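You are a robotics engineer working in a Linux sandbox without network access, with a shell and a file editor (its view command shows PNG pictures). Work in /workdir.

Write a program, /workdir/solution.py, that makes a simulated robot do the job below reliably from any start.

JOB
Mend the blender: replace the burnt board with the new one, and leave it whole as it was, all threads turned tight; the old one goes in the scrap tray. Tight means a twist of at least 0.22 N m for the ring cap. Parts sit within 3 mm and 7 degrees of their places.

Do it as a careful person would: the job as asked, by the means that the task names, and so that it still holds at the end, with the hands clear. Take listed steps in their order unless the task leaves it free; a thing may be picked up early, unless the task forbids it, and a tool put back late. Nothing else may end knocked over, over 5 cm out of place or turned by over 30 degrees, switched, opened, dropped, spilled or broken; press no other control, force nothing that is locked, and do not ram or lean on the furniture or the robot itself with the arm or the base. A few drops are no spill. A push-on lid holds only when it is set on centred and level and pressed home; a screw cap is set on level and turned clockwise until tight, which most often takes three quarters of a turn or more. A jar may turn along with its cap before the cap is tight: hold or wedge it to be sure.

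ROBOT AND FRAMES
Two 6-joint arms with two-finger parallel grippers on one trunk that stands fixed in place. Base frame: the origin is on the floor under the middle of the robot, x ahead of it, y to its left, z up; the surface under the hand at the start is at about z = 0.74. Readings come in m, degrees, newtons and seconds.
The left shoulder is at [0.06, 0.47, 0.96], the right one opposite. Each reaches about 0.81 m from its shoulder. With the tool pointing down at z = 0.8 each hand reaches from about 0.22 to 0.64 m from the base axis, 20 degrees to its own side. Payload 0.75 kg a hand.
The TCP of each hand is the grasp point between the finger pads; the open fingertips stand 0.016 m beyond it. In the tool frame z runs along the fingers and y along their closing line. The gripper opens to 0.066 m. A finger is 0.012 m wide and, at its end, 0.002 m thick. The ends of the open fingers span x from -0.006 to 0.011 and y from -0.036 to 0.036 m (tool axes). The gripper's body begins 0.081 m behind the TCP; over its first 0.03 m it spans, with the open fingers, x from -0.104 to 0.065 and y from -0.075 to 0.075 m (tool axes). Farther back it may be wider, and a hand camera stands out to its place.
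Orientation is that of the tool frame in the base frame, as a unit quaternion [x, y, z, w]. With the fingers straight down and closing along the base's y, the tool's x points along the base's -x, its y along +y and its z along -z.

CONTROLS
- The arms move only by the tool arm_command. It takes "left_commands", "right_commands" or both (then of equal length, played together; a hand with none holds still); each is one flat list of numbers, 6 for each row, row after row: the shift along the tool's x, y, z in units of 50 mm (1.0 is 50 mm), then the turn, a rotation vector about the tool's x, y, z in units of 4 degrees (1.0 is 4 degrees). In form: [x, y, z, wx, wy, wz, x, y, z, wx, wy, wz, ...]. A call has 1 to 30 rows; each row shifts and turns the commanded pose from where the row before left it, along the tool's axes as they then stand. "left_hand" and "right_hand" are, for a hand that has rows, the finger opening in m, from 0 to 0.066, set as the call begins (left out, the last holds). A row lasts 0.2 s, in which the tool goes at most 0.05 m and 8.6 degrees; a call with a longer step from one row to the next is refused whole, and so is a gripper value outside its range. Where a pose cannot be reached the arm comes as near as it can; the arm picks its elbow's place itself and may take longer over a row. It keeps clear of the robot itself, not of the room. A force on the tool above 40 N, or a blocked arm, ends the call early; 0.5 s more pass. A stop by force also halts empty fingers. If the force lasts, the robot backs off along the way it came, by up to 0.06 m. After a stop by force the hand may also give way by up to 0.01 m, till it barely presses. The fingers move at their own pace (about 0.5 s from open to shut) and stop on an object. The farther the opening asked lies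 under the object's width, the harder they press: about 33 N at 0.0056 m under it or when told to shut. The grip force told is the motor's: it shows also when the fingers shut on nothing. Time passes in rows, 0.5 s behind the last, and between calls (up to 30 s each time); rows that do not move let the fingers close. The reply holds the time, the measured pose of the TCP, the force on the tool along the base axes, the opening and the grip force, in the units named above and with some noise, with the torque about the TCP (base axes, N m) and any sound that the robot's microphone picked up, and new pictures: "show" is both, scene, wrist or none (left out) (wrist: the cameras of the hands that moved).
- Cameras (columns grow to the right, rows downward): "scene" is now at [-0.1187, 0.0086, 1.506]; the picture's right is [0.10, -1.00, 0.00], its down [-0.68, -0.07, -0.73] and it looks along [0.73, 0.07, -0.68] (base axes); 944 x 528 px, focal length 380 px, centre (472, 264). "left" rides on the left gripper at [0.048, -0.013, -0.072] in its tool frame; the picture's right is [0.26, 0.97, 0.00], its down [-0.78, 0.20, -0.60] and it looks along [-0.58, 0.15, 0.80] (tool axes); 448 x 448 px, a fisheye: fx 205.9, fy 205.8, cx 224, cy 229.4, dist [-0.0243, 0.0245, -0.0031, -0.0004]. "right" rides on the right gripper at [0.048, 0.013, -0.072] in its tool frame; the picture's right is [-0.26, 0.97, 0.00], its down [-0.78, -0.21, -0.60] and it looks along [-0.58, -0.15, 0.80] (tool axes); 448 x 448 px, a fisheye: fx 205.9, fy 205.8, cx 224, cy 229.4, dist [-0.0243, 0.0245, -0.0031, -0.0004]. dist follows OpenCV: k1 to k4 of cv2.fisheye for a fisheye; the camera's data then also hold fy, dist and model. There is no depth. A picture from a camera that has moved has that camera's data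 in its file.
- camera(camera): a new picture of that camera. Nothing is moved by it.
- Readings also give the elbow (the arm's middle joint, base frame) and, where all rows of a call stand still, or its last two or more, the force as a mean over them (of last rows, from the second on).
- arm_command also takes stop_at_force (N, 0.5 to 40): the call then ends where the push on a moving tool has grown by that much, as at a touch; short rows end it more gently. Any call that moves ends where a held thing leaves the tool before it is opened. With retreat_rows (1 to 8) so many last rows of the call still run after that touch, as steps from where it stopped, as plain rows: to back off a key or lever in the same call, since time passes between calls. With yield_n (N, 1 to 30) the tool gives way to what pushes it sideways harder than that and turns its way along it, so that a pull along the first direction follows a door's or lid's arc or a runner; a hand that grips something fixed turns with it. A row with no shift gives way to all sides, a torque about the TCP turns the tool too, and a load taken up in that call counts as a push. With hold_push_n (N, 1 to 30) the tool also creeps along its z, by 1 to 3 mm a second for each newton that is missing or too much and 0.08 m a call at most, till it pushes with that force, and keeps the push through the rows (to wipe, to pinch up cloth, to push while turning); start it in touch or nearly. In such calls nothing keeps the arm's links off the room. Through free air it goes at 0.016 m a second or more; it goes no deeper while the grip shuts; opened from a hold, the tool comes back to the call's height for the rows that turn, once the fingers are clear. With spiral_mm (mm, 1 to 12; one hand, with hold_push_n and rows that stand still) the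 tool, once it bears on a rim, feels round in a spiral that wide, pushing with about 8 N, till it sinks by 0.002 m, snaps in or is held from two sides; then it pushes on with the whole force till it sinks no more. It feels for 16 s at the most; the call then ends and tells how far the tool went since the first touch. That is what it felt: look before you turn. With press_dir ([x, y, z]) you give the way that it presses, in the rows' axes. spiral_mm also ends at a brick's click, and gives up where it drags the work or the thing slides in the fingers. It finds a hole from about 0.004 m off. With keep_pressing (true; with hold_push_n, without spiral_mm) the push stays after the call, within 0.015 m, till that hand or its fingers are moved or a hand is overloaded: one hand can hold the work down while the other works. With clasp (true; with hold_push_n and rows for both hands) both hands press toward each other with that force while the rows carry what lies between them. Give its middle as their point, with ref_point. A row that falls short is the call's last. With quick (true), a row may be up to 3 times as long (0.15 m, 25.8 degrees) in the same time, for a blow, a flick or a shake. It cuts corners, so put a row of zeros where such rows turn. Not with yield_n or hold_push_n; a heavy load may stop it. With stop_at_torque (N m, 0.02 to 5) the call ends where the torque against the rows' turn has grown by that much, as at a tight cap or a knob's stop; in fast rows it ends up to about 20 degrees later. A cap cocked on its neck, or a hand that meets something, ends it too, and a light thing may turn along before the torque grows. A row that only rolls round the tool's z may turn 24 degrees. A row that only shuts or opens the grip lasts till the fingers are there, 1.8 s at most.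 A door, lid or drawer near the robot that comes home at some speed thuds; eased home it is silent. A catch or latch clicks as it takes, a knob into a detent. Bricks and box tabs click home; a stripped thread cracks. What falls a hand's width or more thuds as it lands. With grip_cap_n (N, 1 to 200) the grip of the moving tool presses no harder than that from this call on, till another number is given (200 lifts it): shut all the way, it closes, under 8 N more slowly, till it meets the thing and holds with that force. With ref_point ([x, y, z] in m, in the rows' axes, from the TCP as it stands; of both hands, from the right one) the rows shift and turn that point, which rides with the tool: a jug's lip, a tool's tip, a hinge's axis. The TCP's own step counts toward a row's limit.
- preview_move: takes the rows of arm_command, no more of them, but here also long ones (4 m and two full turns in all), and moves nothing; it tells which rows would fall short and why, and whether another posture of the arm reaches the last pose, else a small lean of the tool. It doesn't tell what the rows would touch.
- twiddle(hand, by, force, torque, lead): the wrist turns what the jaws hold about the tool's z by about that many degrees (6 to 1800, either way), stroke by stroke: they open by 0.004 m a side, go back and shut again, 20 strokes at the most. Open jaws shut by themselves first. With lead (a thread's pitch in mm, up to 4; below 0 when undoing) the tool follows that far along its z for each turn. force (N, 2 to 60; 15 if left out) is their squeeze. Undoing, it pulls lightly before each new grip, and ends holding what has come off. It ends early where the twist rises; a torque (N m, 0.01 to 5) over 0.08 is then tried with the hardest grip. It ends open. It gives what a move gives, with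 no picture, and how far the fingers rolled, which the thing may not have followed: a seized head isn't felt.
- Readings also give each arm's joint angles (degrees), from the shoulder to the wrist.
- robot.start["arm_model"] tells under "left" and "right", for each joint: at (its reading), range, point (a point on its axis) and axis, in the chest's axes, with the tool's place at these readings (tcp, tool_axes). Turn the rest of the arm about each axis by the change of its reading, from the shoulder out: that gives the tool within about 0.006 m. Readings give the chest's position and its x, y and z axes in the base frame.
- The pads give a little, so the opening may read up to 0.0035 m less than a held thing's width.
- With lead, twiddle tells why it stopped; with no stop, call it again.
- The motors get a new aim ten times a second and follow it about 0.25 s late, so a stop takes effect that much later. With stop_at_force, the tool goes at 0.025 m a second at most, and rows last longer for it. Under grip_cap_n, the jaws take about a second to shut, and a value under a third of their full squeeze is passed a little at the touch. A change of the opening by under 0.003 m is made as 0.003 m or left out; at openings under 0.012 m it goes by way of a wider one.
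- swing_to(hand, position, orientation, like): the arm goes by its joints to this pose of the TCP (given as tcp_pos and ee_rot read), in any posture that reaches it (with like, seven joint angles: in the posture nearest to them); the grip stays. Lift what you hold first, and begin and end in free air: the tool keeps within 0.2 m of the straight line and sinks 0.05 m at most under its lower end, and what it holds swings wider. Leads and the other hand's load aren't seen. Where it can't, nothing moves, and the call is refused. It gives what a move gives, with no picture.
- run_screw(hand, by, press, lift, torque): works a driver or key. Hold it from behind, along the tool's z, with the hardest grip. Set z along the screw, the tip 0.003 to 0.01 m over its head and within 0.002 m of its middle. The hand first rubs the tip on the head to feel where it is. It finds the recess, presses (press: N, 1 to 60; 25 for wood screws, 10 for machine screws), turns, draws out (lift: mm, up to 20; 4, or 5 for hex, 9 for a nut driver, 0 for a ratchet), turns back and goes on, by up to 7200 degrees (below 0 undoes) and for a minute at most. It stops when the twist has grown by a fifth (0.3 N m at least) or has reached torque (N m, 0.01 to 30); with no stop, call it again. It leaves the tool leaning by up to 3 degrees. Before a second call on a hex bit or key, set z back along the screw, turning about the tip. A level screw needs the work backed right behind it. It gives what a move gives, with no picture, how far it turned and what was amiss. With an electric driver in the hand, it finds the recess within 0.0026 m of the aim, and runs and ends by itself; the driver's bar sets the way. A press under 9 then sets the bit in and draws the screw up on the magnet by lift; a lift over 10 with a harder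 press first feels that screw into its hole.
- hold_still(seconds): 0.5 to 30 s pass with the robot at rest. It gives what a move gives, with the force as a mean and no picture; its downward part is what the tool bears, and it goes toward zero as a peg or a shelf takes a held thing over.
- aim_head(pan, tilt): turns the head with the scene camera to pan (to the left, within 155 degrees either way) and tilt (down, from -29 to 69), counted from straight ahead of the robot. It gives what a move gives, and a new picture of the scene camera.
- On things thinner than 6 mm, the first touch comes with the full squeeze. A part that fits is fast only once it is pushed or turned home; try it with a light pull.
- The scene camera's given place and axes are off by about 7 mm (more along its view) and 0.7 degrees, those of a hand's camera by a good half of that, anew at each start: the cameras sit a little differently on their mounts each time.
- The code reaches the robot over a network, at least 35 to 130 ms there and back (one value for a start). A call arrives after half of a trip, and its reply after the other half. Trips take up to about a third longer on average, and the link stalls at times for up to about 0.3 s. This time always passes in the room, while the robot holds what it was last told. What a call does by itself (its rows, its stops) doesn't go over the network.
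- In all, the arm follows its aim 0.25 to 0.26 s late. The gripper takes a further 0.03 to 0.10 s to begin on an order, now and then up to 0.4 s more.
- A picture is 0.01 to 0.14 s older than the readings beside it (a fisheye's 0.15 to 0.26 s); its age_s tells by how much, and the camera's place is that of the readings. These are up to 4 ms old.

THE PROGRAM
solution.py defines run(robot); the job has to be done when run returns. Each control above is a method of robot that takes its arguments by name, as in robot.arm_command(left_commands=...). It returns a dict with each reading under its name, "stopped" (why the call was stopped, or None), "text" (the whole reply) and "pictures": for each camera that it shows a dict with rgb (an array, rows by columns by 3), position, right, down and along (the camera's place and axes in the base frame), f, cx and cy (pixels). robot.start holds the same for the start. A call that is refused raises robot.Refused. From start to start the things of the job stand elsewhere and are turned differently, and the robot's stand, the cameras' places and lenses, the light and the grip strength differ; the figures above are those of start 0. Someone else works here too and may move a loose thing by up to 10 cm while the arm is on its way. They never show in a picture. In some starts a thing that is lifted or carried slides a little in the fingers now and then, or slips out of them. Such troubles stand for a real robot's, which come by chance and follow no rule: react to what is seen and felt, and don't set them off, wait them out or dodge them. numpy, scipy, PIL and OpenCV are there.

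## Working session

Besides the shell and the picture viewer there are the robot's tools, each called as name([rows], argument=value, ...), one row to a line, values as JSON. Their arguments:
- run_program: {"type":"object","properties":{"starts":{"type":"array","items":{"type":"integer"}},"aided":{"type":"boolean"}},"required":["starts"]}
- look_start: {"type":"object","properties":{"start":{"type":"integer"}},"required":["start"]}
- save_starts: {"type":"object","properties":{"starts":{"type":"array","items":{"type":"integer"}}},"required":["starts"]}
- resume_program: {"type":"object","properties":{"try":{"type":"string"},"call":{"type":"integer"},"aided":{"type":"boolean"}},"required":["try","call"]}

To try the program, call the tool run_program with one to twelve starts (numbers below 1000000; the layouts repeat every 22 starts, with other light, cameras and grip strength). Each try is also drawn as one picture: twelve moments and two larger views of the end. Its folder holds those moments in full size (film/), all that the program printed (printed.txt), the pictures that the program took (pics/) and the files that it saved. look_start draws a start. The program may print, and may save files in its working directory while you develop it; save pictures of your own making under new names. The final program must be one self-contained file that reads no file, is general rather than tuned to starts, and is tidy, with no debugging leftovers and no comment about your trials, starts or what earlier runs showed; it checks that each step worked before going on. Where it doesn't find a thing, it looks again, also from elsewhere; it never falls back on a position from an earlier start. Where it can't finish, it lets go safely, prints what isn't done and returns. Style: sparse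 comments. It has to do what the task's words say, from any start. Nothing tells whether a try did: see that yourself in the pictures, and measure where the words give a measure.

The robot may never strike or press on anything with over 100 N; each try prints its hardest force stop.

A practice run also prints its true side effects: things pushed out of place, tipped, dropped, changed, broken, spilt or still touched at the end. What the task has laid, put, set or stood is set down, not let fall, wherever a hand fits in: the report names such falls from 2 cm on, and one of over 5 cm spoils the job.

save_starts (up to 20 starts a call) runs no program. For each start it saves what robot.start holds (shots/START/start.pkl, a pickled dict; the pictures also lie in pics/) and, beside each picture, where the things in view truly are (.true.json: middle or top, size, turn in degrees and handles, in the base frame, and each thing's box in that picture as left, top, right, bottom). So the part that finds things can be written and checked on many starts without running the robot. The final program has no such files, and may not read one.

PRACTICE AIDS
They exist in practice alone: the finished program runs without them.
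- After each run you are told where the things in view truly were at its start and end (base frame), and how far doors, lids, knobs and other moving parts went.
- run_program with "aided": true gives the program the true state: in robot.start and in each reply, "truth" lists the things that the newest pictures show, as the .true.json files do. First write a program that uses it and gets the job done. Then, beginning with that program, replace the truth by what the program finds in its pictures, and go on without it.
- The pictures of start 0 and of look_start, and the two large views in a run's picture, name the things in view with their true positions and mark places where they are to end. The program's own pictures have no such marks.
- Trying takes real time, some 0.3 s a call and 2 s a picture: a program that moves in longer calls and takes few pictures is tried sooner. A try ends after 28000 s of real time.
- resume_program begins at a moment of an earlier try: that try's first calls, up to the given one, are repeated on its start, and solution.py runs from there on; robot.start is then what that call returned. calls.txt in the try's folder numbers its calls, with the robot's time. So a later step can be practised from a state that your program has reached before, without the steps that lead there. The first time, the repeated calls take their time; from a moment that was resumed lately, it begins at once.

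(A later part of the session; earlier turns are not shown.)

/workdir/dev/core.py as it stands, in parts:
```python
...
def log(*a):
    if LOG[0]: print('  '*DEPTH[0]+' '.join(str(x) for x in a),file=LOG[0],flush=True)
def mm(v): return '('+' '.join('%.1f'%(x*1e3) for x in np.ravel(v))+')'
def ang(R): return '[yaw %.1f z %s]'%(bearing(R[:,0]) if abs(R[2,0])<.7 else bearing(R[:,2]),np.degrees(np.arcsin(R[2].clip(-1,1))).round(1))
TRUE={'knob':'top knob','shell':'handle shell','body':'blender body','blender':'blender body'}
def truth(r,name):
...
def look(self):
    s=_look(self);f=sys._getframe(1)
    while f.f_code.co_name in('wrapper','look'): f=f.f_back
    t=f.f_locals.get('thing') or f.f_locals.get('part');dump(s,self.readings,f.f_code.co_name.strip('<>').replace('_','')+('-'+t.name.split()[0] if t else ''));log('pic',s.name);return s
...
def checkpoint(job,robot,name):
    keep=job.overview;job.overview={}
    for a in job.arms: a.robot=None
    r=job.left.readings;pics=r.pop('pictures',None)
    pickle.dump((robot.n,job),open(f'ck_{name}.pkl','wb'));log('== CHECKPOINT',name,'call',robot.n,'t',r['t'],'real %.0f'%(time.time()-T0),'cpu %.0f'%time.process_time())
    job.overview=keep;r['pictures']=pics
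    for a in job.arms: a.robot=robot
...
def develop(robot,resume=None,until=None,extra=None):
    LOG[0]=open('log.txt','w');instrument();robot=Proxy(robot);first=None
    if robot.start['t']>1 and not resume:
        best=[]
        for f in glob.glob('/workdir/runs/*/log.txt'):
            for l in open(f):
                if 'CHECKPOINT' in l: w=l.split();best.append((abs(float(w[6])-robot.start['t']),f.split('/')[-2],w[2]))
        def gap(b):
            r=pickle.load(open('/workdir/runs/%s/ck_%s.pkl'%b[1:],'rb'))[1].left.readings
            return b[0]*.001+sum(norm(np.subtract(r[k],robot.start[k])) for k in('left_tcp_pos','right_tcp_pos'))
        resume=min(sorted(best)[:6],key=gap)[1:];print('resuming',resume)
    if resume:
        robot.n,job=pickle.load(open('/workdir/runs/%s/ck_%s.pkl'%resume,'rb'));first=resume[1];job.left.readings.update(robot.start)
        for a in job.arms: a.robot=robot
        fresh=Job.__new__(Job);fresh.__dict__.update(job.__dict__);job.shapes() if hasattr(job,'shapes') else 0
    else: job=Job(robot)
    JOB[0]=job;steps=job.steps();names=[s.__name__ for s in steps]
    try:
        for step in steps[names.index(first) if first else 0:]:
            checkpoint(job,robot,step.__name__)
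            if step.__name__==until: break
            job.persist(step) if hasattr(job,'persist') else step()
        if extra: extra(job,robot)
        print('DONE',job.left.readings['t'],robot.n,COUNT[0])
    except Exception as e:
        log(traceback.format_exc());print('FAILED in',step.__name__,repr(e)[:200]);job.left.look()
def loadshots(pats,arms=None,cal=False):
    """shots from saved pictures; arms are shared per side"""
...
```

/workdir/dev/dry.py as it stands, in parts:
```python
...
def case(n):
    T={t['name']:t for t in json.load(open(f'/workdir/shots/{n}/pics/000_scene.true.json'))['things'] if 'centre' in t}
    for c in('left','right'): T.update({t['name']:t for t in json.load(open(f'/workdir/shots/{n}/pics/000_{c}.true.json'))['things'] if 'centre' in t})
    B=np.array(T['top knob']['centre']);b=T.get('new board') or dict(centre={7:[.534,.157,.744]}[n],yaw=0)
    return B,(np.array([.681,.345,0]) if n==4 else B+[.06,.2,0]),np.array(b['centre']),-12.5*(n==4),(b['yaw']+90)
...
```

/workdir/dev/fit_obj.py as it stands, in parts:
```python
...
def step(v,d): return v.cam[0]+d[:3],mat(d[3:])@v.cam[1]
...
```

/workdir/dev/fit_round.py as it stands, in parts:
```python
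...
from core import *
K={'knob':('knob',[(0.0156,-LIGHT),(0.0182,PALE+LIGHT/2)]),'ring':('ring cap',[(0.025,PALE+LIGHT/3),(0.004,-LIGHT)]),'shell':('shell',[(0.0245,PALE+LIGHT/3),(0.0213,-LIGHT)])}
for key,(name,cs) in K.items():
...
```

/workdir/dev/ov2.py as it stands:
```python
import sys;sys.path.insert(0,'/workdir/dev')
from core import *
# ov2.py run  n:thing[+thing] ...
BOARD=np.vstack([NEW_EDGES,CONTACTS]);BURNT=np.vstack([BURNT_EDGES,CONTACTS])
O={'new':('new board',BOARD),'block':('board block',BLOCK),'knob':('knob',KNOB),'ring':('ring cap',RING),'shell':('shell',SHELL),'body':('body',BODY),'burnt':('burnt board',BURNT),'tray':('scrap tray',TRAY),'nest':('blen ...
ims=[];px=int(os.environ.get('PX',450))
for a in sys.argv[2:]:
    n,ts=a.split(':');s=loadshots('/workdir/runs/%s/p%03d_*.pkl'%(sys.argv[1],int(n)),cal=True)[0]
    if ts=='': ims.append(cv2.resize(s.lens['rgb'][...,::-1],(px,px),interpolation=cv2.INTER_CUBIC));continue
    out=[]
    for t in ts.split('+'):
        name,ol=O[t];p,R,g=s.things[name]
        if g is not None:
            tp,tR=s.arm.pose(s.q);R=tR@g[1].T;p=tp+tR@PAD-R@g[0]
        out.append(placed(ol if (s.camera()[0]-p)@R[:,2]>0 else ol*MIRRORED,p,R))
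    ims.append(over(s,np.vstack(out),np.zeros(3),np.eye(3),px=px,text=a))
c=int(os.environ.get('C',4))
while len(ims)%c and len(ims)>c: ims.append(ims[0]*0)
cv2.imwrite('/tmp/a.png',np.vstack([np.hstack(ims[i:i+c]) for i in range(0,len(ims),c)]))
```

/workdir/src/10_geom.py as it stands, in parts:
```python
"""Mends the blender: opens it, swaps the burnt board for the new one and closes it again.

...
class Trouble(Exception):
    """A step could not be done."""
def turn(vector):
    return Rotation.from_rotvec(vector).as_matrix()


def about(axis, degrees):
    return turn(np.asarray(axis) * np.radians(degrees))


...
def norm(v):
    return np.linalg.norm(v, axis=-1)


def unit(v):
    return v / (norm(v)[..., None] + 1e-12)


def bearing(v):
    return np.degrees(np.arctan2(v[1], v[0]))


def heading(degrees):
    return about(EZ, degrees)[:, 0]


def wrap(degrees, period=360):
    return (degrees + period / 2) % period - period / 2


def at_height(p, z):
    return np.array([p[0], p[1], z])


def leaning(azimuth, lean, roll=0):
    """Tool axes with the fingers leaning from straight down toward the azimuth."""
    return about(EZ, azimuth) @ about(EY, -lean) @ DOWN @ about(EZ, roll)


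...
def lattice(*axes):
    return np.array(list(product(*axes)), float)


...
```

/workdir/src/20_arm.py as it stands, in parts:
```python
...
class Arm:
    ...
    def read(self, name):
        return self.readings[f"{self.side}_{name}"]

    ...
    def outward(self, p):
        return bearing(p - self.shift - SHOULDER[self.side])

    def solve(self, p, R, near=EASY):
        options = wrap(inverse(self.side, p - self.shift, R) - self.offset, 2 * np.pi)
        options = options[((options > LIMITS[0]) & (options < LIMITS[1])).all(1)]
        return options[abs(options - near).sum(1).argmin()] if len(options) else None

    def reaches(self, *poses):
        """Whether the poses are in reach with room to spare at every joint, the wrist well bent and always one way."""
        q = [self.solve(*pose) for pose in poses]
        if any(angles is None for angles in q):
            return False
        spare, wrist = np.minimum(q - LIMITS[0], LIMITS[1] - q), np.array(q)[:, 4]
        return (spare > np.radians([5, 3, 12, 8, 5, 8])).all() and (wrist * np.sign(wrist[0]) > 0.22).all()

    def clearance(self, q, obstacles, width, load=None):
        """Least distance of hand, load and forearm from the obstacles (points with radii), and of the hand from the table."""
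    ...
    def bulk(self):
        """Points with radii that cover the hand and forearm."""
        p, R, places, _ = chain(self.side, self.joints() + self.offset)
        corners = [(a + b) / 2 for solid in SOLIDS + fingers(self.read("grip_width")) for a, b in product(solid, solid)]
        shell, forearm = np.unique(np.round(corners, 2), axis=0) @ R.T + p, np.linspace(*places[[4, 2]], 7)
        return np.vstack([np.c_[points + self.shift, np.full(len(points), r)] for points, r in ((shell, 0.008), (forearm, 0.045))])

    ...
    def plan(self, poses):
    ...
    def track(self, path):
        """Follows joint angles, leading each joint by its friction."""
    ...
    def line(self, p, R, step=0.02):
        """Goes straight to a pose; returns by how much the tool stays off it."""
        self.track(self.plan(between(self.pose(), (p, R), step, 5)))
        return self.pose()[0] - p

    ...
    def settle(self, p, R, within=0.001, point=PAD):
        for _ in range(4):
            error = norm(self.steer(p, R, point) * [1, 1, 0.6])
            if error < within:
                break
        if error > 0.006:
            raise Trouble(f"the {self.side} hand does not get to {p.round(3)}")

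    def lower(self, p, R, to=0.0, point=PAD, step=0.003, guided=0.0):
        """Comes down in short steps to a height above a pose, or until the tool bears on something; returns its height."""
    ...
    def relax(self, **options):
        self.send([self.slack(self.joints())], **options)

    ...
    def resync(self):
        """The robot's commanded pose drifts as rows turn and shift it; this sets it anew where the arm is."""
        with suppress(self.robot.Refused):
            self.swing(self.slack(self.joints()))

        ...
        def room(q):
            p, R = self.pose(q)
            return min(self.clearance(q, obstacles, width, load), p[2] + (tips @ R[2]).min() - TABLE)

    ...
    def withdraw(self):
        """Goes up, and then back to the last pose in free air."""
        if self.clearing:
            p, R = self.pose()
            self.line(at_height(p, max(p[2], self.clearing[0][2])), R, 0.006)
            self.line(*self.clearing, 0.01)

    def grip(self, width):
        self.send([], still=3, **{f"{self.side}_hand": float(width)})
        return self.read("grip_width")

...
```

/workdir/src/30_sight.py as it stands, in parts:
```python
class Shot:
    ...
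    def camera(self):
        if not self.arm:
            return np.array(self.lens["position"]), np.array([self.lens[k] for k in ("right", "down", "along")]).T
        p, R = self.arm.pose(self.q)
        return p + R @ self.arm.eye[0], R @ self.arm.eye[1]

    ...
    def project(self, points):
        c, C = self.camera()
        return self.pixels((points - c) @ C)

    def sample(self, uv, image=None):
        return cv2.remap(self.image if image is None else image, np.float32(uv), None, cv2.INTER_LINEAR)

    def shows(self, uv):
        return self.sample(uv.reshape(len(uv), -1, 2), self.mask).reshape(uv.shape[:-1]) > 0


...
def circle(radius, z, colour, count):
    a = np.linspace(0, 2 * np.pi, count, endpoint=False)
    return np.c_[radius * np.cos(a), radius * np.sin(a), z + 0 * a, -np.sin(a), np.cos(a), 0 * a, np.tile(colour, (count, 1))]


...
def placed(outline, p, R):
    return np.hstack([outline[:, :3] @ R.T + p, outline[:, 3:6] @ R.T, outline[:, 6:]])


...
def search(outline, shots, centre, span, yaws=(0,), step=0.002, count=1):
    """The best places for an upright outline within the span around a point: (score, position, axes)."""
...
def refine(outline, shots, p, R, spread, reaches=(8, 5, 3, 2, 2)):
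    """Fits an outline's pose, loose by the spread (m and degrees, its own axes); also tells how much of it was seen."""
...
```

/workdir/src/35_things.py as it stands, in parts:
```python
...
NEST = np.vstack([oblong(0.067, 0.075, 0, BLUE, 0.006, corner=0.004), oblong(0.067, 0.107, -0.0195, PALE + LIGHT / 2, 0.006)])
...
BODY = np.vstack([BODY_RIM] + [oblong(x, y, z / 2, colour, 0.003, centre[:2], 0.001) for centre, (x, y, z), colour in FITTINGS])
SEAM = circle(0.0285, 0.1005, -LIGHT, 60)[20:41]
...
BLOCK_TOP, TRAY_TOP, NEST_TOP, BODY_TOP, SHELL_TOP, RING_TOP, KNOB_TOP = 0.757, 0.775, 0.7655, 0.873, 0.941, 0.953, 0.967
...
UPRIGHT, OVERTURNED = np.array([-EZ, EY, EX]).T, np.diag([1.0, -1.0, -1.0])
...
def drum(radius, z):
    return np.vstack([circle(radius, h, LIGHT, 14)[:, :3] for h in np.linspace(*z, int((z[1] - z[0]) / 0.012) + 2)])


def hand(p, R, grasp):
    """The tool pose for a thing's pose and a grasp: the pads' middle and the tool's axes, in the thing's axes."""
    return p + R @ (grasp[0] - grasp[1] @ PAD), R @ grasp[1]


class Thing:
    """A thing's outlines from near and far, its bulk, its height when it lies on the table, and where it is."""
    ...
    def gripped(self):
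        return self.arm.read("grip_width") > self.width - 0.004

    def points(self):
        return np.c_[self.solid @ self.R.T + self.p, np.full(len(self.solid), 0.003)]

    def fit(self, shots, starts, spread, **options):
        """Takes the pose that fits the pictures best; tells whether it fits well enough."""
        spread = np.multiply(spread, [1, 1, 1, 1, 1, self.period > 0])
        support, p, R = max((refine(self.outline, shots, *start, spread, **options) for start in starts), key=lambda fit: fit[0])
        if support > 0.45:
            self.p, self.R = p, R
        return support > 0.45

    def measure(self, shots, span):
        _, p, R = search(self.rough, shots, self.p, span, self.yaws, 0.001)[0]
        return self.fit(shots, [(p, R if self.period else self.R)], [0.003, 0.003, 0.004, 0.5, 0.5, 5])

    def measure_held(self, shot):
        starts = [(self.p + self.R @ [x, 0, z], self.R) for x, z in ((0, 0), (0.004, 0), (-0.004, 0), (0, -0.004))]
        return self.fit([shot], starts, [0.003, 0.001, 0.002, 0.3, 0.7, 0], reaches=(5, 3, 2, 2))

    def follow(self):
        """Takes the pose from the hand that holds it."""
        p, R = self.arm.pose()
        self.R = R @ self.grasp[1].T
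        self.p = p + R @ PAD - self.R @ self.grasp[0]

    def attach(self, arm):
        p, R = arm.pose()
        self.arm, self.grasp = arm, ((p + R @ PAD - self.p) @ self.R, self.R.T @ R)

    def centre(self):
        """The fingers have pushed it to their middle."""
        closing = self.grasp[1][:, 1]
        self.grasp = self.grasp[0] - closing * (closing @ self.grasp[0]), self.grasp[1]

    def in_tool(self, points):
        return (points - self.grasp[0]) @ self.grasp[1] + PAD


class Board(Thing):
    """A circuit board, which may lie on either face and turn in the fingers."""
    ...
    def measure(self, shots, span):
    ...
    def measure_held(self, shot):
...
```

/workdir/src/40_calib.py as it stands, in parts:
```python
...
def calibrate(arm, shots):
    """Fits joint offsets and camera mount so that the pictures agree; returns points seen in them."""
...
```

```bash
cd /workdir && cat > src/50_bench.py <<'E'
def tour(arm, number):
    """Varied poses that look down on the arm's side of the table from above all things."""
    for k in range(14 * number, 14 * number + 14):
        a, b, c, d, e = (k * np.sqrt([2, 3, 5, 7, 11]) + 0.5) % 1
        azimuth = HANDED[arm.side] * (55 * a - 5)
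        sight = leaning(azimuth + 360 * c, 28 * d)[:, 2]
        R = about(sight, 240 * e - 120) @ turn(np.cross(-EZ, sight)) @ leaning(azimuth, 20 * b - 15)
        yield at_height(SHOULDER[arm.side] + heading(azimuth) * (0.3 + 0.25 * b), 1.05 + 0.04 * d), R


def raised(pose, height):
    return pose[0] + EZ * height, pose[1]


CELL = 0.01
CELLS = np.stack(np.meshgrid(np.arange(0.1, 0.8, CELL), np.arange(-0.5, 0.8, CELL), [TABLE], indexing="ij"), -1)[:, :, 0]
CEILING = lattice(np.arange(0.25, 0.9, 0.03), np.arange(-0.6, 0.7, 0.03), [0.98], [0])


def bare_table(shots, near):
    """The cells that most pictures show in the colour that the table has around the given place."""
    uv = [shot.project(CELLS) for shot in shots]
    shown = np.array([shot.shows(u) for shot, u in zip(shots, uv)])
    hue = np.diff(np.log([shot.sample(u, cv2.blur(shot.image, (3, 3))) + 5 for shot, u in zip(shots, uv)]), axis=-1)
    usual = np.median(hue[shown & (norm((CELLS - near)[..., :2]) < 0.25)], axis=0)
    return (shown & (norm(hue - usual) < 0.22)).sum(0) >= np.maximum(3, 0.4 * shown.sum(0))


class Bench:
    """The two arms and what is known of the things; looking, picking up and putting down."""

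    def __init__(self, robot):
        readings = dict(robot.start)
        self.left, self.right = self.arms = [Arm(robot, readings, side) for side in ("left", "right")]
        nest = np.vstack([box(0.067, 0.075, (-0.008, 0)), box(0.067, 0.107, (-0.02, -0.019))])
        body = np.vstack([drum(0.028, (-0.1, 0)), box(0.006, 0.036, (0, 0.011)) - EX * 0.006, box(0.005, 0.005, (0, 0.09))])
        self.nest = Thing("blender", WHOLE, nest, NEST_TOP, 180)
        self.body = Thing("open body", open_body, body, BODY_TOP, 360, BODY)
        self.knob = Thing("knob", KNOB, drum(0.019, (-0.013, 0)), TABLE + 0.013)
        self.ring = Thing("ring cap", RING, drum(0.0255, (-0.012, 0)), TABLE + 0.012)
        self.shell = Thing("shell", SHELL, drum(0.027, (-0.075, 0)), TABLE + 0.075)
        self.board, self.burnt = Board("new board", NEW_EDGES), Board("burnt board", BURNT_EDGES)
        self.block = Thing("board block", BLOCK, box(0.044, 0.07, (-0.008, 0)), BLOCK_TOP, 180, BLOCK_EDGES)
        self.tray = Thing("scrap tray", TRAY, TRAY[:, :3] * 0.97, TRAY_TOP, 180)
        self.things = [self.nest, self.body, self.knob, self.ring, self.shell, self.board, self.burnt, self.block, self.tray]
        self.cloud, self.room = CEILING, np.zeros(CELLS.shape[:2])
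        self.tours, self.close_ups = dict.fromkeys(self.arms, 0), []

    def home(self, arm):
        azimuth = -HANDED[arm.side] * 15
        return at_height(SHOULDER[arm.side] + heading(azimuth) * 0.28, 1.08), leaning(azimuth, 0)

    def held(self, arm):
        return next((thing for thing in self.things if thing.arm is arm), None)

    def standing(self, ignored=None):
        return [thing for thing in self.things if thing.p is not None and not thing.arm and thing is not ignored]

    def obstacles(self, ignored=None):
        return np.vstack([self.cloud] + [thing.points() for thing in self.standing(ignored)])

    def surroundings(self, arm):
        return np.vstack([self.obstacles()] + [other.bulk() for other in self.arms if other is not arm])

    def travel(self, arm, pose):
        thing = self.held(arm)
        arm.travel(*pose, self.surroundings(arm), thing and ConvexHull(thing.in_tool(thing.solid)))

    def retire(self, *arms):
        for arm in arms:
            if norm(arm.pose()[0] - self.home(arm)[0]) > 0.025:
                self.travel(arm, self.home(arm))

    def fits(self, arm, poses, width, obstacles, margin=0.0):
        return arm.reaches(*poses) and all(arm.clearance(arm.solve(*pose), obstacles, width) > margin for pose in poses)

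    def look_around(self, arm):
        shots, obstacles = [], np.vstack([self.surroundings(arm), CEILING])
        self.tours[arm] += 1
        for k, pose in enumerate(tour(arm, self.tours[arm] - 1)):
            if self.fits(arm, [pose], OPEN, obstacles, 0.025):
                self.travel(arm, pose)
                arm.grip((OPEN, 0.03)[k % 2])
                shots.append(arm.look())
        self.retire(arm)
        return shots

    def candidates(self, thing, *views):
        """The likeliest places of a thing on the table, apart from those of other things."""
        found = [place for shots in views if shots for place in search(
            thing.rough, shots, np.array([0.47, 0.12, thing.rest]), (0.3, 0.56), thing.yaws[::2], count=4)]
        places, taken = [], [other.p for other in self.standing(thing) if other is not self.tray]
        for _, p, R in sorted(found, key=lambda place: -place[0]):
            if all(norm(p - other) > 0.02 for other in taken):
                taken.append(p)
                places.append((p, R if thing.period else thing.R))
        return places

    def survey(self):
        """Calibrates both arms, puts them in one frame, and finds the things and the free table."""
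        clouds, views, bare = [], [], False
        for arm in self.arms:
            arm.swing(arm.solve(*self.home(arm)))
        for arm in self.arms:
            shots = self.look_around(arm)
            cloud = calibrate(arm, shots)
            p, R = self.candidates(self.nest, shots)[0]
            for _ in range(2):
                support, p, R = refine(WHOLE, shots, p, about(EZ, bearing(R[:, 0])), [0.005] * 3 + [0.3, 0.3, 8], (5, 3, 2, 2))
            if support < 0.3:
                raise Trouble("the blender is not to be seen")
            if arm is self.left:
                self.nest.p, self.nest.R = at_height(p, NEST_TOP), about(EZ, bearing(R[:, 0]))
            arm.shift += self.nest.p - p
            clouds.append(cloud + self.nest.p - p)
            views.append(shots)
            bare = bare | bare_table(shots, self.nest.p)
        self.room = cv2.distanceTransform(np.pad(np.uint8(bare), 1), cv2.DIST_L2, 5)[1:-1, 1:-1] * CELL
        for part, top in ((self.body, BODY_TOP), (self.shell, SHELL_TOP), (self.ring, RING_TOP), (self.knob, KNOB_TOP)):
            part.p, part.R = at_height(self.nest.p, top), self.nest.R
        for thing, seen in ((self.block, views[:1]), (self.tray, views[1:]), (self.board, views)):
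            thing.p, thing.R = self.candidates(thing, *seen)[0]
        cloud = np.vstack(clouds)
        cloud = cloud[(cloud[:, 2] > TABLE + 0.025) & (cloud[:, 0] > 0.25)]
        known = np.vstack([thing.points()[:, :3] for thing in self.standing()])
        cloud = cloud[(KDTree(known).query(cloud)[0] > 0.03) & (KDTree(cloud).query(cloud, 5)[0][:, -1] < 0.025)]
        self.cloud = np.c_[cloud, np.full(len(cloud), 0.015)]

    def vantages(self, arm, thing):
        """Two poses from which the hand camera looks steeply down on a thing from near, and from different sides."""
        obstacles, azimuth, options = self.surroundings(arm), arm.outward(thing.p), []
        screens = obstacles[norm(obstacles[:, :3] - thing.p) > 0.04]
        for back, lean, swing, roll in product((0.07, 0.11, 0.16, 0.24), (0, 15, 30, 45), (0, 45, -45), (0, 60, -60, 130, -130)):
            R = leaning(azimuth + swing, lean, roll)
            p = thing.p - R @ [0.005, 0, back]
            sight = p + R @ arm.eye[0] - thing.p
            cost = np.degrees(np.arccos(unit(sight)[2])) + 200 * back + 0.03 * abs(roll - swing) + 0.1 * lean
            options.append((cost, (p, R), sight))
        chosen = []
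        for _, pose, sight in sorted(options, key=lambda option: option[0]):
            if all(unit(sight) @ unit(other) < 0.92 for _, other in chosen) and self.fits(arm, [pose], OPEN, obstacles, 0.015):
                seen = screens[:, :3] - thing.p
                if norm(seen - np.clip(seen @ sight / (sight @ sight), 0, 1)[:, None] * sight).min() > 0.015:
                    chosen.append((pose, sight))
                    if len(chosen) == 2:
                        return [pose for pose, _ in chosen]
        return []

    def inspect(self, arm, thing):
        """Measures a thing's pose from near; tells whether it is there."""
        self.retire(*[other for other in self.arms if other is not arm])
        self.close_ups = []
        for pose in self.vantages(arm, thing):
            self.travel(arm, pose)
            if not self.close_ups:
                arm.grip(OPEN)
            self.close_ups.append(arm.look())
        return bool(self.close_ups) and thing.measure(self.close_ups)

    def whereabouts(self, thing):
        """Places to look for a thing: where it was, what is seen from there, and what is seen on looking around."""
        yield thing.p, thing.R
        yield from self.candidates(thing, self.close_ups)[:2]
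        self.retire(*self.arms)
        yield from self.candidates(thing, *[self.look_around(arm) for arm in self.arms])[:4]

    def find(self, thing, arm=None):
        """Finds a thing and measures its pose with the given arm's camera or else the nearer one's; returns that arm."""
        last = thing.p, thing.R
        for thing.p, thing.R in self.whereabouts(thing):
            viewer = arm or min(self.arms, key=lambda arm: norm(thing.p - SHOULDER[arm.side]) - 0.05 * (arm is self.left))
            if self.inspect(viewer, thing):
                return viewer
        thing.p, thing.R = last
        raise Trouble(f"the {thing.name} is not to be found")

    def glance(self, shot, thing, height=0.0007):
        """Corrects a thing's pose by one picture."""
        if not thing.fit([shot], [(thing.p, thing.R)], [0.002, 0.002, height, 0.4, 0.4, 1.5]):
            raise Trouble(f"the {thing.name} is not where it was")

    def check_hold(self, thing):
        """Makes sure that a thing is still in the fingers, and measures how it sits there; returns the picture."""
        arm, shot = thing.arm, thing.arm.look()
        if not thing.gripped():
            raise Trouble(f"the {thing.name} has left the fingers")
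        thing.centre()
        thing.follow()
        thing.measure_held(shot)
        thing.attach(arm)
        return shot

    def take(self, arm, thing, grasp, width, aim=None):
        """Comes down on a thing from above and grips it, aiming with the hand camera at it or at what it stands in."""
        aim = aim or thing
        self.travel(arm, raised(hand(thing.p, thing.R, grasp), 0.04))
        arm.grip(min(width + 0.018, OPEN))
        arm.settle(*raised(hand(thing.p, thing.R, grasp), 0.032), 0.003)
        before = aim.p
        self.glance(arm.look(), aim)
        if aim is not thing:
            thing.p = thing.p + aim.p - before
        pose = hand(thing.p, thing.R, grasp)
        arm.settle(*raised(pose, 0.018), 0.002)
        if arm.lower(*pose) > 0.004:
            raise Trouble(f"the fingers do not get down beside the {thing.name}")
        arm.relax()
        thing.width = arm.grip(0)
        if not -0.007 < thing.width - width < 0.003:
            thing.seated &= thing.width > 0.005
            raise Trouble(f"the fingers have not got the {thing.name}")
        arm.relax()
        thing.attach(arm)

    def lift(self, thing, way, step=0.006):
        arm = thing.arm
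        arm.clearing = arm.pose()[0] + way, arm.pose()[1]
        arm.line(*arm.clearing, step)
        if not thing.gripped():
            raise Trouble(f"the {thing.name} has left the fingers")
        thing.seated = False

    def let_go(self, thing, p, R, seated=True):
        """Leaves a thing in the given pose."""
        arm = thing.arm
        arm.relax()
        thing.p, thing.R, thing.seated, thing.arm = p, R, seated, None
        arm.grip(min(thing.width + 0.016, OPEN))
        arm.line(*raised(arm.pose(), 0.033), 0.008)

    def put(self, thing, p, R, into=None):
        """Sets a thing down by touch."""
        arm = thing.arm
        self.travel(arm, raised(hand(p, R, thing.grasp), 0.045))
        shot = self.check_hold(thing)
        if into:
            self.glance(shot, into, 0.002)
        pose = hand(p, R, thing.grasp)
        arm.settle(*raised(pose, 0.012), 0.003)
        if arm.lower(*pose, -0.016) > 0.008:
            raise Trouble(f"the {thing.name} does not get down")
        self.let_go(thing, p, R, False)

    def spots(self, near, room, ignored=None):
        """Free places on the table, the nearest first."""
        cells = CELLS[::3, ::3][self.room[::3, ::3] > 0.055]
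        taken = np.vstack([thing.points()[:, :2] for thing in self.standing(ignored)])
        cells = cells[KDTree(taken).query(cells[:, :2])[0] > room]
        return cells[norm((cells - near)[:, :2]).argsort()]
E
cat > src/60_job.py <<'E'
PITCH, THREAD = 0.00125, 0.004
STROKE = LOW, HIGH = -60, 60


def lying(spot, yaw, back_up):
    """The pose of a board on the table; on its parts it lies a little aslant."""
    if back_up:
        return at_height(spot, TABLE + 0.0072), about(EZ, yaw) @ about(EY, 4)
    return at_height(spot, TABLE + 0.0008), about(EZ, yaw) @ OVERTURNED


def flat_grasp(back_up, yaw, lean, roll):
    """A grasp on a lying board, by its edges or its ends, with the fingertips just clear of the table."""
    axes, by_ends = leaning(yaw, lean, roll), yaw % 180 != 0
    sink = -((FINGER - PAD) @ axes[2]).min()
    if back_up:
        return np.array([0 if by_ends else -0.011, 0, sink - (0.004 if by_ends else 0.0055)]), axes
    return np.array([0 if by_ends else -0.016, 0, -sink]), OVERTURNED @ axes


def span(grasp):
    return 0.052 if abs(grasp[1][0, 1]) > 0.7 else 0.03


class Job(Bench):
    """The steps of the repair. Each can be begun anew after a mishap."""

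    def __init__(self, robot):
        super().__init__(robot)
        self.burnt.seated, self.facing, self.holding, self.seats = True, 0, False, {}

    def can_take(self, arm, thing, p, R, grasp):
        pose = hand(p, R, grasp)
        return self.fits(arm, [pose, raised(pose, 0.045)], min(span(grasp) + 0.018, OPEN), self.obstacles(thing))

    def flat_grasps(self, arm, board, p, R):
        for lean, yaw, roll in product((0, 15, 25, 35, 43), (0, 180, 90, 270), (0, 180)):
            grasp = flat_grasp(R[2, 2] > 0, yaw, lean, roll)
            if self.can_take(arm, board, p, R, grasp):
                yield grasp

    def laying(self, arm, board, grasp, taker, useful):
        """A place and turn in which a hand can lay a board down so that it is of use to the hand that takes it next."""
        near = self.nest.p + ([-0.1, 0.3, 0] if arm is taker is self.left else [-0.12, -0.1, 0])
        for spot in self.spots(near, 0.06, board)[:60]:
            yaws = np.arange(0, 360, 20)
            for yaw in yaws[abs(wrap(yaws - self.left.outward(spot) + 90)).argsort()]:
                p, R = lying(spot, yaw, grasp[1][2, 2] < 0)
                if self.can_take(arm, board, p, R, grasp) and useful(p, R):
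                    return p, R
        return None

    def in_block(self, yaw):
        """The pose of a board that stands in the block with its bare back toward the yaw, counted from the block's."""
        return self.block.p + EZ * 0.015, self.block.R @ about(EZ, yaw) @ UPRIGHT

    def in_slot(self):
        return self.body.p + self.body.R @ [-0.006, 0, 0.026], self.body.R @ UPRIGHT

    def standing_plan(self, p, R):
        """A slanting grasp on the lying new board with which it can be stood in the block, and the way it then faces."""
        for lean, yaw in product((39, 34, 29), (180, 0)):
            grasp = flat_grasp(R[2, 2] > 0, 0, lean, 180)
            if self.can_take(self.left, self.board, p, R, grasp):
                poses = [raised(hand(*self.in_block(yaw), grasp), height) for height in (0, 0.03)]
                if self.fits(self.left, poses, 0.046, self.obstacles(self.board)):
                    return grasp, yaw
        return None

    def scrapping_plan(self, p, R):
        """A grasp on the lying burnt board with which the right hand can lay it in the tray, and its pose there."""
        right, tray = self.right, self.tray
        for grasp in self.flat_grasps(right, self.burnt, p, R):
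            for yaw in np.arange(0, 360, 15):
                place = raised(lying(tray.p, right.outward(tray.p) + yaw, R[2, 2] > 0), 0.004)
                if self.can_take(right, self.burnt, *place, grasp):
                    return grasp, place
        return None

    def top_grasp(self, p, R):
        """A grasp from above on the standing board with which it goes into the blender."""
        for roll, lean in product((180, 0), (0, 6, 12, 18, 24, -8, -16)):
            grasp = np.array([-0.019, 0, -0.001]), UPRIGHT.T @ leaning(0, lean, roll)
            poses = [hand(*place, grasp) for place in ((p, R), self.in_slot())]
            if all(self.left.reaches(pose, raised(pose, 0.025)) for pose in poses):
                return grasp
        return None

    def round_grasp(self, p, depth, height, turns=()):
        """A grasp with which the left arm can lift and turn a round part: upright, but leaning to keep the elbow bent."""
        left, other, options = self.left, self.right.bulk(), []
        for lean, swing in product(range(0, 44, 4), (0, -25, -50) if self.holding else [0]):
            grasp = -EZ * depth, leaning(swing, lean)
            poses = [hand(p + EZ * h, self.radial(p, a), grasp) for h, a in [(0, 0), (height, 0), *product([THREAD], turns)]]
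            if self.fits(left, poses, 0.056, other, 0.002):
                options.append((lean - swing / 10 - min(50, *[np.degrees(left.solve(*pose)[2]) for pose in poses]), grasp))
        if not options:
            raise Trouble("the blender is out of the left arm's reach")
        return min(options, key=lambda option: option[0])[1]

    def radial(self, p, turned=0):
        return about(EZ, self.left.outward(p) + turned)

    def seat(self, thing, place, tip, rim, aim=None, tries=12):
        """Lowers a thing past the rim of its seat, which it meets that far above it; where it bears on that, tries beside."""
        arm = thing.arm
        for k in range(tries):
            p, R = place()
            pose = hand(p + heading(137.5 * k) * 0.0006 * k**0.5, R, thing.grasp)
            arm.settle(*raised(pose, rim + 0.006), 0.0015, thing.in_tool(tip))
            height = arm.lower(*pose, -0.008, thing.in_tool(tip), guided=rim)
            if height < min(0.004, 0.6 * rim):
                return self.let_go(thing, *place())
            if aim and abs(height - rim) < 0.004:
                aim.p = aim.p + EZ * (height - rim) / 2
            arm.line(*raised(pose, rim + 0.012), 0.004)
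            shot = self.check_hold(thing)
            if aim:
                self.glance(shot, aim)
        raise Trouble(f"the {thing.name} does not go into its place")

    def move_over(self, board, viewer, taker, plan):
        """Lays a board, with whichever hand gets at it, where there is a plan for it."""
        for arm in self.arms:
            if next(self.flat_grasps(arm, board, board.p, board.R), None):
                if arm is not viewer:
                    viewer = self.find(board, arm)
                for grasp in self.flat_grasps(arm, board, board.p, board.R):
                    place = self.laying(arm, board, grasp, taker, plan)
                    if place:
                        self.take(arm, board, grasp, span(grasp))
                        self.lift(board, EZ * 0.03)
                        return self.put(board, *place)
        raise Trouble(f"neither hand can get at the {board.name}")

    def take_up(self, board, viewer, arm, plan):
        """Picks a lying board up by a plan, moving it first if there is none; returns the rest of the plan."""
        if not plan(board.p, board.R):
            self.move_over(board, viewer, arm, plan)
            viewer = None
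        if viewer is not arm:
            self.find(board, arm)
        if not plan(board.p, board.R):
            raise Trouble(f"the {board.name} does not lie well")
        grasp, rest = plan(board.p, board.R)
        self.take(arm, board, grasp, span(grasp))
        self.lift(board, EZ * 0.04)
        return rest

    def stand(self):
        """Stands the held new board in the block."""
        board, left = self.board, self.left
        self.travel(left, raised(hand(*self.in_block(self.facing), board.grasp), 0.04))
        for height in (0.035, 0.024):
            left.settle(*raised(hand(*self.in_block(self.facing), board.grasp), height), 0.003)
            self.glance(self.check_hold(board), self.block)
        self.seat(board, lambda: self.in_block(self.facing), EX * 0.026, 0.011, self.block)

    def stand_board(self):
        """Stands the new board in the block, contacts down, so that it can be taken from above."""
        self.find(self.block, self.left)
        self.facing = self.take_up(self.board, self.find(self.board), self.left, self.standing_plan)
        self.stand()
E
git status 2>/dev/null | head -1; python - <<'E'
import sys;sys.path.insert(0,'/workdir/dev')
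from core import *
for run,ns in (('053_start9',(14,15,16)),('054_start0',(8,9,10)),('054_start0',(19,20,25))):
    sh=[loadshots('/workdir/runs/%s/p%03d_*'%(run,n),cal=True)[0] for n in ns];p=at_height(sh[2].things['body'][0],.873)
    print(run,[(y,round(float(search(BODY,sh[:2],p,.02,np.array([y]),.001)[0][0]),2)) for y in(-90,-30,-12,-6,0,6,12,30,90,174,180,186)])
    _,p,R=search(BODY,sh[:2],p,.02,np.arange(-180,180,6),.001)[0]
    s,p,R=refine(open_body,sh[:2],p,R,[0.003, 0.003, 0.004, 0.5, 0.5, 5]);print(round(s,2),mm(p),ang(R))
    s,p,R=refine(open_body,sh[2:],p,R,[0.002, 0.002, 0.0007, 0.4, 0.4, 1.5]);print(round(s,2),mm(p),ang(R))
E
```

```text
053_start9 [(-90, 0.23), (-30, 0.24), (-12, 0.27), (-6, 0.3), (0, 0.32), (6, 0.34), (12, 0.32), (30, 0.3), (90, 0.24), (174, 0.22), (180, 0.22), (186, 0.21)]
0.66 (465.6 70.1 873.9) [yaw 3.4 z [-0. -0. 90.]]
0.51 (466.4 70.7 873.9) [yaw 3.7 z [ 0.  -0.1 89.9]]
054_start0 [(-90, 0.32), (-30, 0.36), (-12, 0.4), (-6, 0.41), (0, 0.42), (6, 0.43), (12, 0.41), (30, 0.35), (90, 0.29), (174, 0.25), (180, 0.25), (186, 0.26)]
0.77 (421.8 68.5 874.1) [yaw 3.1 z [ 0. -0. 90.]]
0.61 (421.8 68.6 873.7) [yaw 3.0 z [ 0.  0. 90.]]
054_start0 [(-90, 0.39), (-30, 0.42), (-12, 0.45), (-6, 0.47), (0, 0.49), (6, 0.55), (12, 0.52), (30, 0.41), (90, 0.33), (174, 0.27), (180, 0.29), (186, 0.3)]
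0.88 (422.0 68.0 873.1) [yaw 2.7 z [ 0.  -0.  89.9]]
0.8 (421.9 67.7 872.9) [yaw 2.6 z [ 0.  -0.  89.9]]
```

```bash
cd /workdir && python - <<'E'
import sys;sys.path.insert(0,'dev');from ed import *
sub(J,"                return self.let_go(thing, *place())\n","                return\n")
sub(J,'''EX * 0.026, 0.011, self.block)
''','''EX * 0.026, 0.011, self.block)
        self.let_go(board, *self.in_block(self.facing))
''')
open(J,'a').write('''
    def holding_pose(self, foot):
        """Where the right hand grips the blender from the side, as deep, low and level as it reaches."""
        right, azimuth = self.right, self.right.outward(foot)
        for short, height, lean in product((-0.005, -0.001, 0.003, 0.005), (0.075, 0.09, 0.108), (90, 86, 82)):
            R = leaning(azimuth, lean)
            p = foot + EZ * height - R @ PAD - heading(azimuth) * short
            q = right.solve(p, R)
            if q is not None and q[1] < LIMITS[1, 1] - 0.01 and q[4] < -0.18:
                return p, R
        return None

    def hold_body(self):
        """The right hand holds the body down in its nest, if it reaches that far."""
        right, foot, azimuth = self.right, self.nest.p, self.right.outward(self.nest.p)
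        back, outline = -heading(azimuth), np.vstack([NEST, placed(SEAM, 0, self.nest.R.T @ about(EZ, azimuth))])
        pose = self.holding_pose(foot + back * 0.012)
        if not pose:
            return
        self.travel(right, (pose[0] + back * 0.058, pose[1]))
        right.grip(OPEN)
        right.settle(pose[0] + back * 0.043, pose[1], 0.002)
        shot, spread = right.look(), [0.006, 0.006, 0.004, 0.3, 0.3, 2]
        support, foot, _ = max((refine(outline, [shot], foot + shift, self.nest.R, spread, (10, 6, 3, 2, 2))
                                for shift in np.vstack([np.eye(3), -np.eye(3)]) * 0.006), key=lambda fit: fit[0])
        pose = self.holding_pose(foot)
        if pose and support > 0.35:
            right.settle(pose[0] + back * 0.025, pose[1], 0.0015)
            right.line(*pose, 0.005)
            right.relax()
            self.holding = 0.052 < right.grip(0) < 0.06
            right.relax()
        if not self.holding:
            self.release_body()

    def release_body(self):
        self.right.grip(OPEN)
        self.holding = False
        self.right.withdraw()
        self.retire(self.right)

    def sight(self, part):
        """Finds a round part and tells whether it is on the blender; the first time, notes how it sits there."""
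        self.find(part, self.left)
        if part not in self.seats:
            self.seats[part] = part.p, self.radial(part.p)
            part.R = self.radial(part.p)
        part.R, part.seated = about(EZ, bearing(part.R[:, 0])), part.p[2] > BODY_TOP
        return part.seated

    def sits(self, part):
        """Whether a part is seen on the blender, and no higher than it was."""
        seated = self.sight(part)
        log('sits', part.name, mm(part.p - self.seats[part][0]))
        return seated and part.p[2] < self.seats[part][0][2] + 0.0018

    def pull_off(self, part, aside=0.0):
        """Lifts a part a little and, if the shell is seen to stay behind, right off; tells whether it came."""
        left = self.left
        before, (p, R) = left.look(), left.pose()
        for shift in (aside, aside + EZ * 0.013, EZ * 0.013):
            short = -left.line(p + shift, R, 0.002)[2]
        after, facing = left.look(), about(EZ, bearing(part.p - before.camera()[0]))
        wall = np.array([circle(0.025, -depth, LIGHT, 120)[45:76, :3] for depth in np.arange(0.013, 0.06, 0.002)]) @ facing.T + part.p
        stayed, followed = [abs(after.sample(shot.project(wall)) - before.sample(before.project(wall))).mean() for shot in (after, before)]
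        log('pull', stayed, followed, short)
        if short > 0.006 or followed < 0.8 * stayed:
            left.line(p, R, 0.003)
            return False
        self.lift(part, EZ * 0.023)
        return True

    def park(self, part):
        for spot in self.spots(self.nest.p + [0.01, 0.4, 0], 0.075):
            p = at_height(spot, part.rest)
            pose = hand(p, self.radial(p), part.grasp)
            if self.fits(self.left, [pose, raised(pose, 0.06)], OPEN, self.surroundings(self.left), 0.01):
                return self.put(part, p, self.radial(p))
        raise Trouble(f"there is no room for the {part.name}")

    def remove_knob(self):
        """Pulls the knob off; a body that is not held is wedged in its nest by a push to the side."""
        knob = self.knob
        if self.sight(knob):
            self.hold_body()
            self.take(self.left, knob, self.round_grasp(knob.p, 0.004, 0.04), 0.038)
            if not self.pull_off(knob, knob.R[:, 1] * (0 if self.holding else 0.017)):
                raise Trouble("the knob does not come off")
            self.park(knob)
            self.release_body()

    def wind(self, grasp, start, end):
        """Turns the hand about the ring cap's axis."""
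        angles = np.linspace(start, end, int(abs(end - start) / 6) + 2)[1:]
        self.left.track(self.left.plan([hand(self.ring.p, self.radial(self.ring.p, a), grasp) for a in angles]))

    def regrip(self, grasp, start, end):
        left, ring = self.left, self.ring
        left.relax()
        left.grip(OPEN)
        self.wind(grasp, start, end)
        left.resync()
        left.settle(*hand(ring.p, self.radial(ring.p, end), grasp), 0.0015)
        left.relax()
        left.grip(0)
        if not ring.gripped():
            raise Trouble("the fingers have lost the ring cap")

    def take_ring(self):
        ring = self.ring
        ring.R, grasp = self.radial(ring.p), self.round_grasp(self.seats[ring][0], 0.005, 0.04, STROKE)
        self.take(self.left, ring, grasp, 0.052)
        return grasp

    def remove_ring(self):
        ring = self.ring
        if not self.sight(ring):
            return
        grasp, at = self.take_ring(), 0
        risen, top = ring.p[2] - self.seats[ring][0][2], self.seats[ring][0][2] + THREAD
        undone = 360 * max(risen - 0.001, 0) / PITCH
        while undone < 2500:
            self.wind(grasp, at, HIGH)
            ring.p, undone = at_height(ring.p, min(ring.p[2] + PITCH * (HIGH - at) / 360, top)), undone + HIGH - at
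            at = 0 if undone > 1250 and at else LOW
            self.regrip(grasp, HIGH, at)
            if at == 0:
                ring.attach(self.left)
                if self.pull_off(ring):
                    return self.park(ring)
                self.regrip(grasp, 0, 0)
        raise Trouble("the ring cap does not come off")

    def take_shell(self):
        shell = self.shell
        self.take(self.left, shell, self.round_grasp(self.seats[shell][0], 0.012, 0.115), 0.053)
        self.lift(shell, EZ * 0.012, 0.002)
        self.lift(shell, EZ * 0.1)

    def remove_shell(self):
        if self.sight(self.shell):
            self.take_shell()
            self.park(self.shell)

    def remove_burnt(self):
        """Draws the burnt board out of its slot and lays it down for the right hand."""
        burnt, body, left = self.burnt, self.body, self.left
        if not burnt.seated:
            return
        self.find(body, left)
        burnt.p, burnt.R = self.in_slot()
        grasp = np.array([-0.014, 0, -0.002]), UPRIGHT.T @ leaning(0, 55)
        place = self.laying(left, burnt, grasp, self.right, self.scrapping_plan)
        if not place:
            raise Trouble("there is no room to hand the burnt board over")
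        self.take(left, burnt, grasp, 0.03, body)
        self.lift(burnt, EZ * 0.02, 0.003)
        self.lift(burnt, body.R @ [-0.04, 0, 0.01])
        self.put(burnt, *place)

    def scrapped(self):
        return (abs((self.burnt.p - self.tray.p) @ self.tray.R)[:2] < [0.05, 0.07]).all()

    def scrap_burnt(self):
        burnt, tray, right = self.burnt, self.tray, self.right
        self.find(tray, right)
        viewer = self.find(burnt)
        if not self.scrapped():
            self.put(burnt, *self.take_up(burnt, viewer, right, self.scrapping_plan), tray)
            self.find(burnt, right)
        if not self.scrapped():
            raise Trouble("the burnt board is not in the tray")

    def find_standing_board(self):
        self.find(self.block, self.left)
        self.facing += 180 * (self.in_block(self.facing)[1][:, 2] @ self.board.R[:, 2] < 0)
        self.board.p, self.board.R = self.in_block(self.facing)

    def draw_block(self):
        """Draws the block, by the board in it, just near enough for a grasp from above."""
        board, block, left = self.board, self.block, self.left
        toward = unit((SHOULDER["left"] - board.p) * FLAT)
        way = next(toward * (by + 0.004) for by in np.arange(0.005, 0.3, 0.004) if self.top_grasp(board.p + toward * by, board.R))
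        self.take(left, board, board.grasp, 0.03, block)
        left.line(left.pose()[0] + way + EZ * 0.002, left.pose()[1], 0.003)
        block.p = block.p + way
        self.let_go(board, *self.in_block(self.facing))
        self.find_standing_board()

    def fit_board(self):
        board, body, left = self.board, self.body, self.left
        if not board.seated:
            self.stand_board()
        self.find(body, left)
        self.find_standing_board()
        if not self.top_grasp(board.p, board.R):
            self.draw_block()
        self.take(left, board, self.top_grasp(board.p, board.R), 0.03, self.block)
        self.lift(board, EZ * 0.035, 0.004)
        self.check_hold(board)
        p, R = raised(hand(*self.in_slot(), board.grasp), 0.025)
        self.travel(left, (p - body.R[:, 0] * 0.045, R))
        left.line(p - body.R[:, 0] * 0.006, R, 0.008)
        self.glance(self.check_hold(board), body)
        self.seat(board, self.in_slot, EX * 0.026, 0.011, body)
        self.let_go(board, *self.in_slot())
        left.look()

    def bring(self, part, p, R, height):
        self.travel(self.left, raised(hand(p, R, part.grasp), height))
        self.left.settle(*raised(hand(p, R, part.grasp), height - 0.005), 0.002)
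        self.check_hold(part)

    def place_on(self, part, below):
        """The pose that a part had on the blender, over the axis of the one below it."""
        p, R = self.seats[part]
        return at_height(below.p, p[2]), R

    def fit_shell(self):
        shell, left, foot = self.shell, self.left, -EZ * 0.075
        p, R = self.place_on(shell, self.body)
        if self.sits(shell):
            return
        self.take_shell()
        self.bring(shell, p, R, 0.113)
        if left.lower(*hand(p, R, shell.grasp), 0.022, shell.in_tool(foot), 0.007) > 0.03:
            raise Trouble("the shell does not go over the board")
        self.check_hold(shell)
        self.seat(shell, lambda: (p, R), foot, 0.006, tries=6)
        self.let_go(shell, p, R)
        if not self.sits(shell):
            raise Trouble("the shell does not sit right")

    def set_ring(self):
        ring = self.ring
        p, R = raised(self.place_on(ring, self.shell), THREAD)
        self.take_ring()
        self.lift(ring, EZ * 0.04)
        self.bring(ring, p, R, 0.038)
        self.seat(ring, lambda: (p, R), -EZ * 0.012, 0.018)
        self.let_go(ring, p, R)
        if not self.sight(ring):
            raise Trouble("the ring cap is not on the blender")

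    def tighten(self):
        """Screws the ring cap down stroke by stroke until it resists."""
        ring, left, grasp, at, twists = self.ring, self.left, self.take_ring(), 0, []
        for _ in range(16):
            stops = np.linspace(at, LOW, 5)
            for start, end in zip(stops, stops[1:]):
                self.wind(grasp, start, end)
                twists.append(-left.read("wrist_torque") @ left.pose()[1][:, 2])
                if twists[-1] > 0.36 or len(twists) > 2 and min(twists[-3:]) > 0.27:
                    return self.let_go(ring, ring.p, ring.R)
            ring.p = at_height(ring.p, max(ring.p[2] - PITCH * (at - LOW) / 360, self.seats[ring][0][2]))
            self.regrip(grasp, LOW, HIGH)
            at = HIGH
        raise Trouble("the ring cap does not get tight")

    def fit_ring(self):
        if not self.sight(self.ring):
            self.set_ring()
        self.tighten()
        if not self.sits(self.ring):
            raise Trouble("the ring cap does not go all the way down")

    def set_knob(self):
        knob = self.knob
        p, R = self.place_on(knob, self.ring)
        self.take(self.left, knob, self.round_grasp(p, 0.004, 0.04), 0.038)
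        self.lift(knob, EZ * 0.04)
        self.bring(knob, p, R, 0.033)
        self.seat(knob, lambda: (p, R), -EZ * 0.013, 0.009)
        self.let_go(knob, p, R)
        if not self.sight(knob):
            raise Trouble("the knob is not on the blender")

    def fit_knob(self):
        """Sets the knob on and presses it with the fingertips until it snaps home."""
        knob, left = self.knob, self.left
        left.heard = ""
        if not self.sight(knob):
            self.set_knob()
        p, R = self.place_on(knob, knob)
        pose = hand(p, R, self.round_grasp(p, -0.005, 0.04))
        self.travel(left, raised(pose, 0.03))
        left.grip(0.012)
        left.settle(*raised(pose, 0.012), 0.002)
        for depth in np.arange(0, 0.0145, 0.002):
            if "snap" not in left.heard and left.read("wrist_force")[2] < 30:
                left.line(*raised(pose, -depth), 0.002)
        left.withdraw()
        if not self.sits(knob):
            raise Trouble("the knob does not snap home")

    def rest(self):
        self.retire(*self.arms)

    def recover(self):
        """Gets both hands empty and into free air."""
        for arm in self.arms:
            thing = self.held(arm)
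            if thing and not thing.seated and not thing.gripped():
                thing.follow()
                above = thing in self.seats and norm((thing.p - self.seats[thing][0])[:2]) < 0.02
                thing.p = self.seats[thing][0] if above else at_height(thing.p, thing.rest)
            if thing and (thing.seated or not thing.gripped()):
                thing.arm = None
            if not self.held(arm):
                arm.relax()
                arm.grip(min(arm.read("grip_width") + 0.016, OPEN))
            arm.withdraw()
        self.holding = False
        for thing in filter(None, map(self.held, self.arms)):
            if thing in self.seats:
                self.park(thing)
            elif place := self.laying(thing.arm, thing, thing.grasp, thing.arm, lambda p, R: True):
                self.put(thing, *place)
            else:
                self.stand()

    def persist(self, step):
        """Tries a step several times; tells whether it was done."""
        for attempt in range(5):
            try:
                if attempt:
                    self.recover()
                step()
                return True
            except Exception as trouble:
                print(f"{step.__name__}: {trouble}")
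                log(traceback.format_exc())
        return False

    def steps(self):
        return [self.survey, self.stand_board, self.remove_knob, self.remove_ring, self.remove_shell, self.remove_burnt,
                self.scrap_burnt, self.fit_board, self.fit_shell, self.fit_ring, self.fit_knob, self.rest]
''')
sub(T,'''    def fit(self, shots, starts, spread, **options):''','''    def fit(self, shots, starts, spread, least=0.45, **options):''')
sub(T,"support > 0.45","support > least",0)
sub(B,"[0.002, 0.002, height, 0.4, 0.4, 1.5]):","[0.002, 0.002, height, 0.4, 0.4, 1.5], 0.33):")
sub('dev/core.py',"keep=job.overview;job.overview={}","keep=job.close_ups;job.close_ups=[]")
sub('dev/core.py',"job.overview=keep;","job.close_ups=keep;")
sub('dev/core.py',"            job.persist(step) if hasattr(job,'persist') else step()\n","            if not job.persist(step): raise Trouble('given up')\n")
sub('dev/core.py',"'body':'blender body'","'open body':'blender body'")
sub('dev/ov2.py',"('body',BODY)","('open body',BODY)")
E
grep -n "def measure\|def gripped\|def open_body" src/35_things.py
```

```text
23:def open_body(eye):
50:    def gripped(self):
64:    def measure(self, shots, span):
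68:    def measure_held(self, shot):
98:    def measure(self, shots, span):
109:    def measure_held(self, shot):
```

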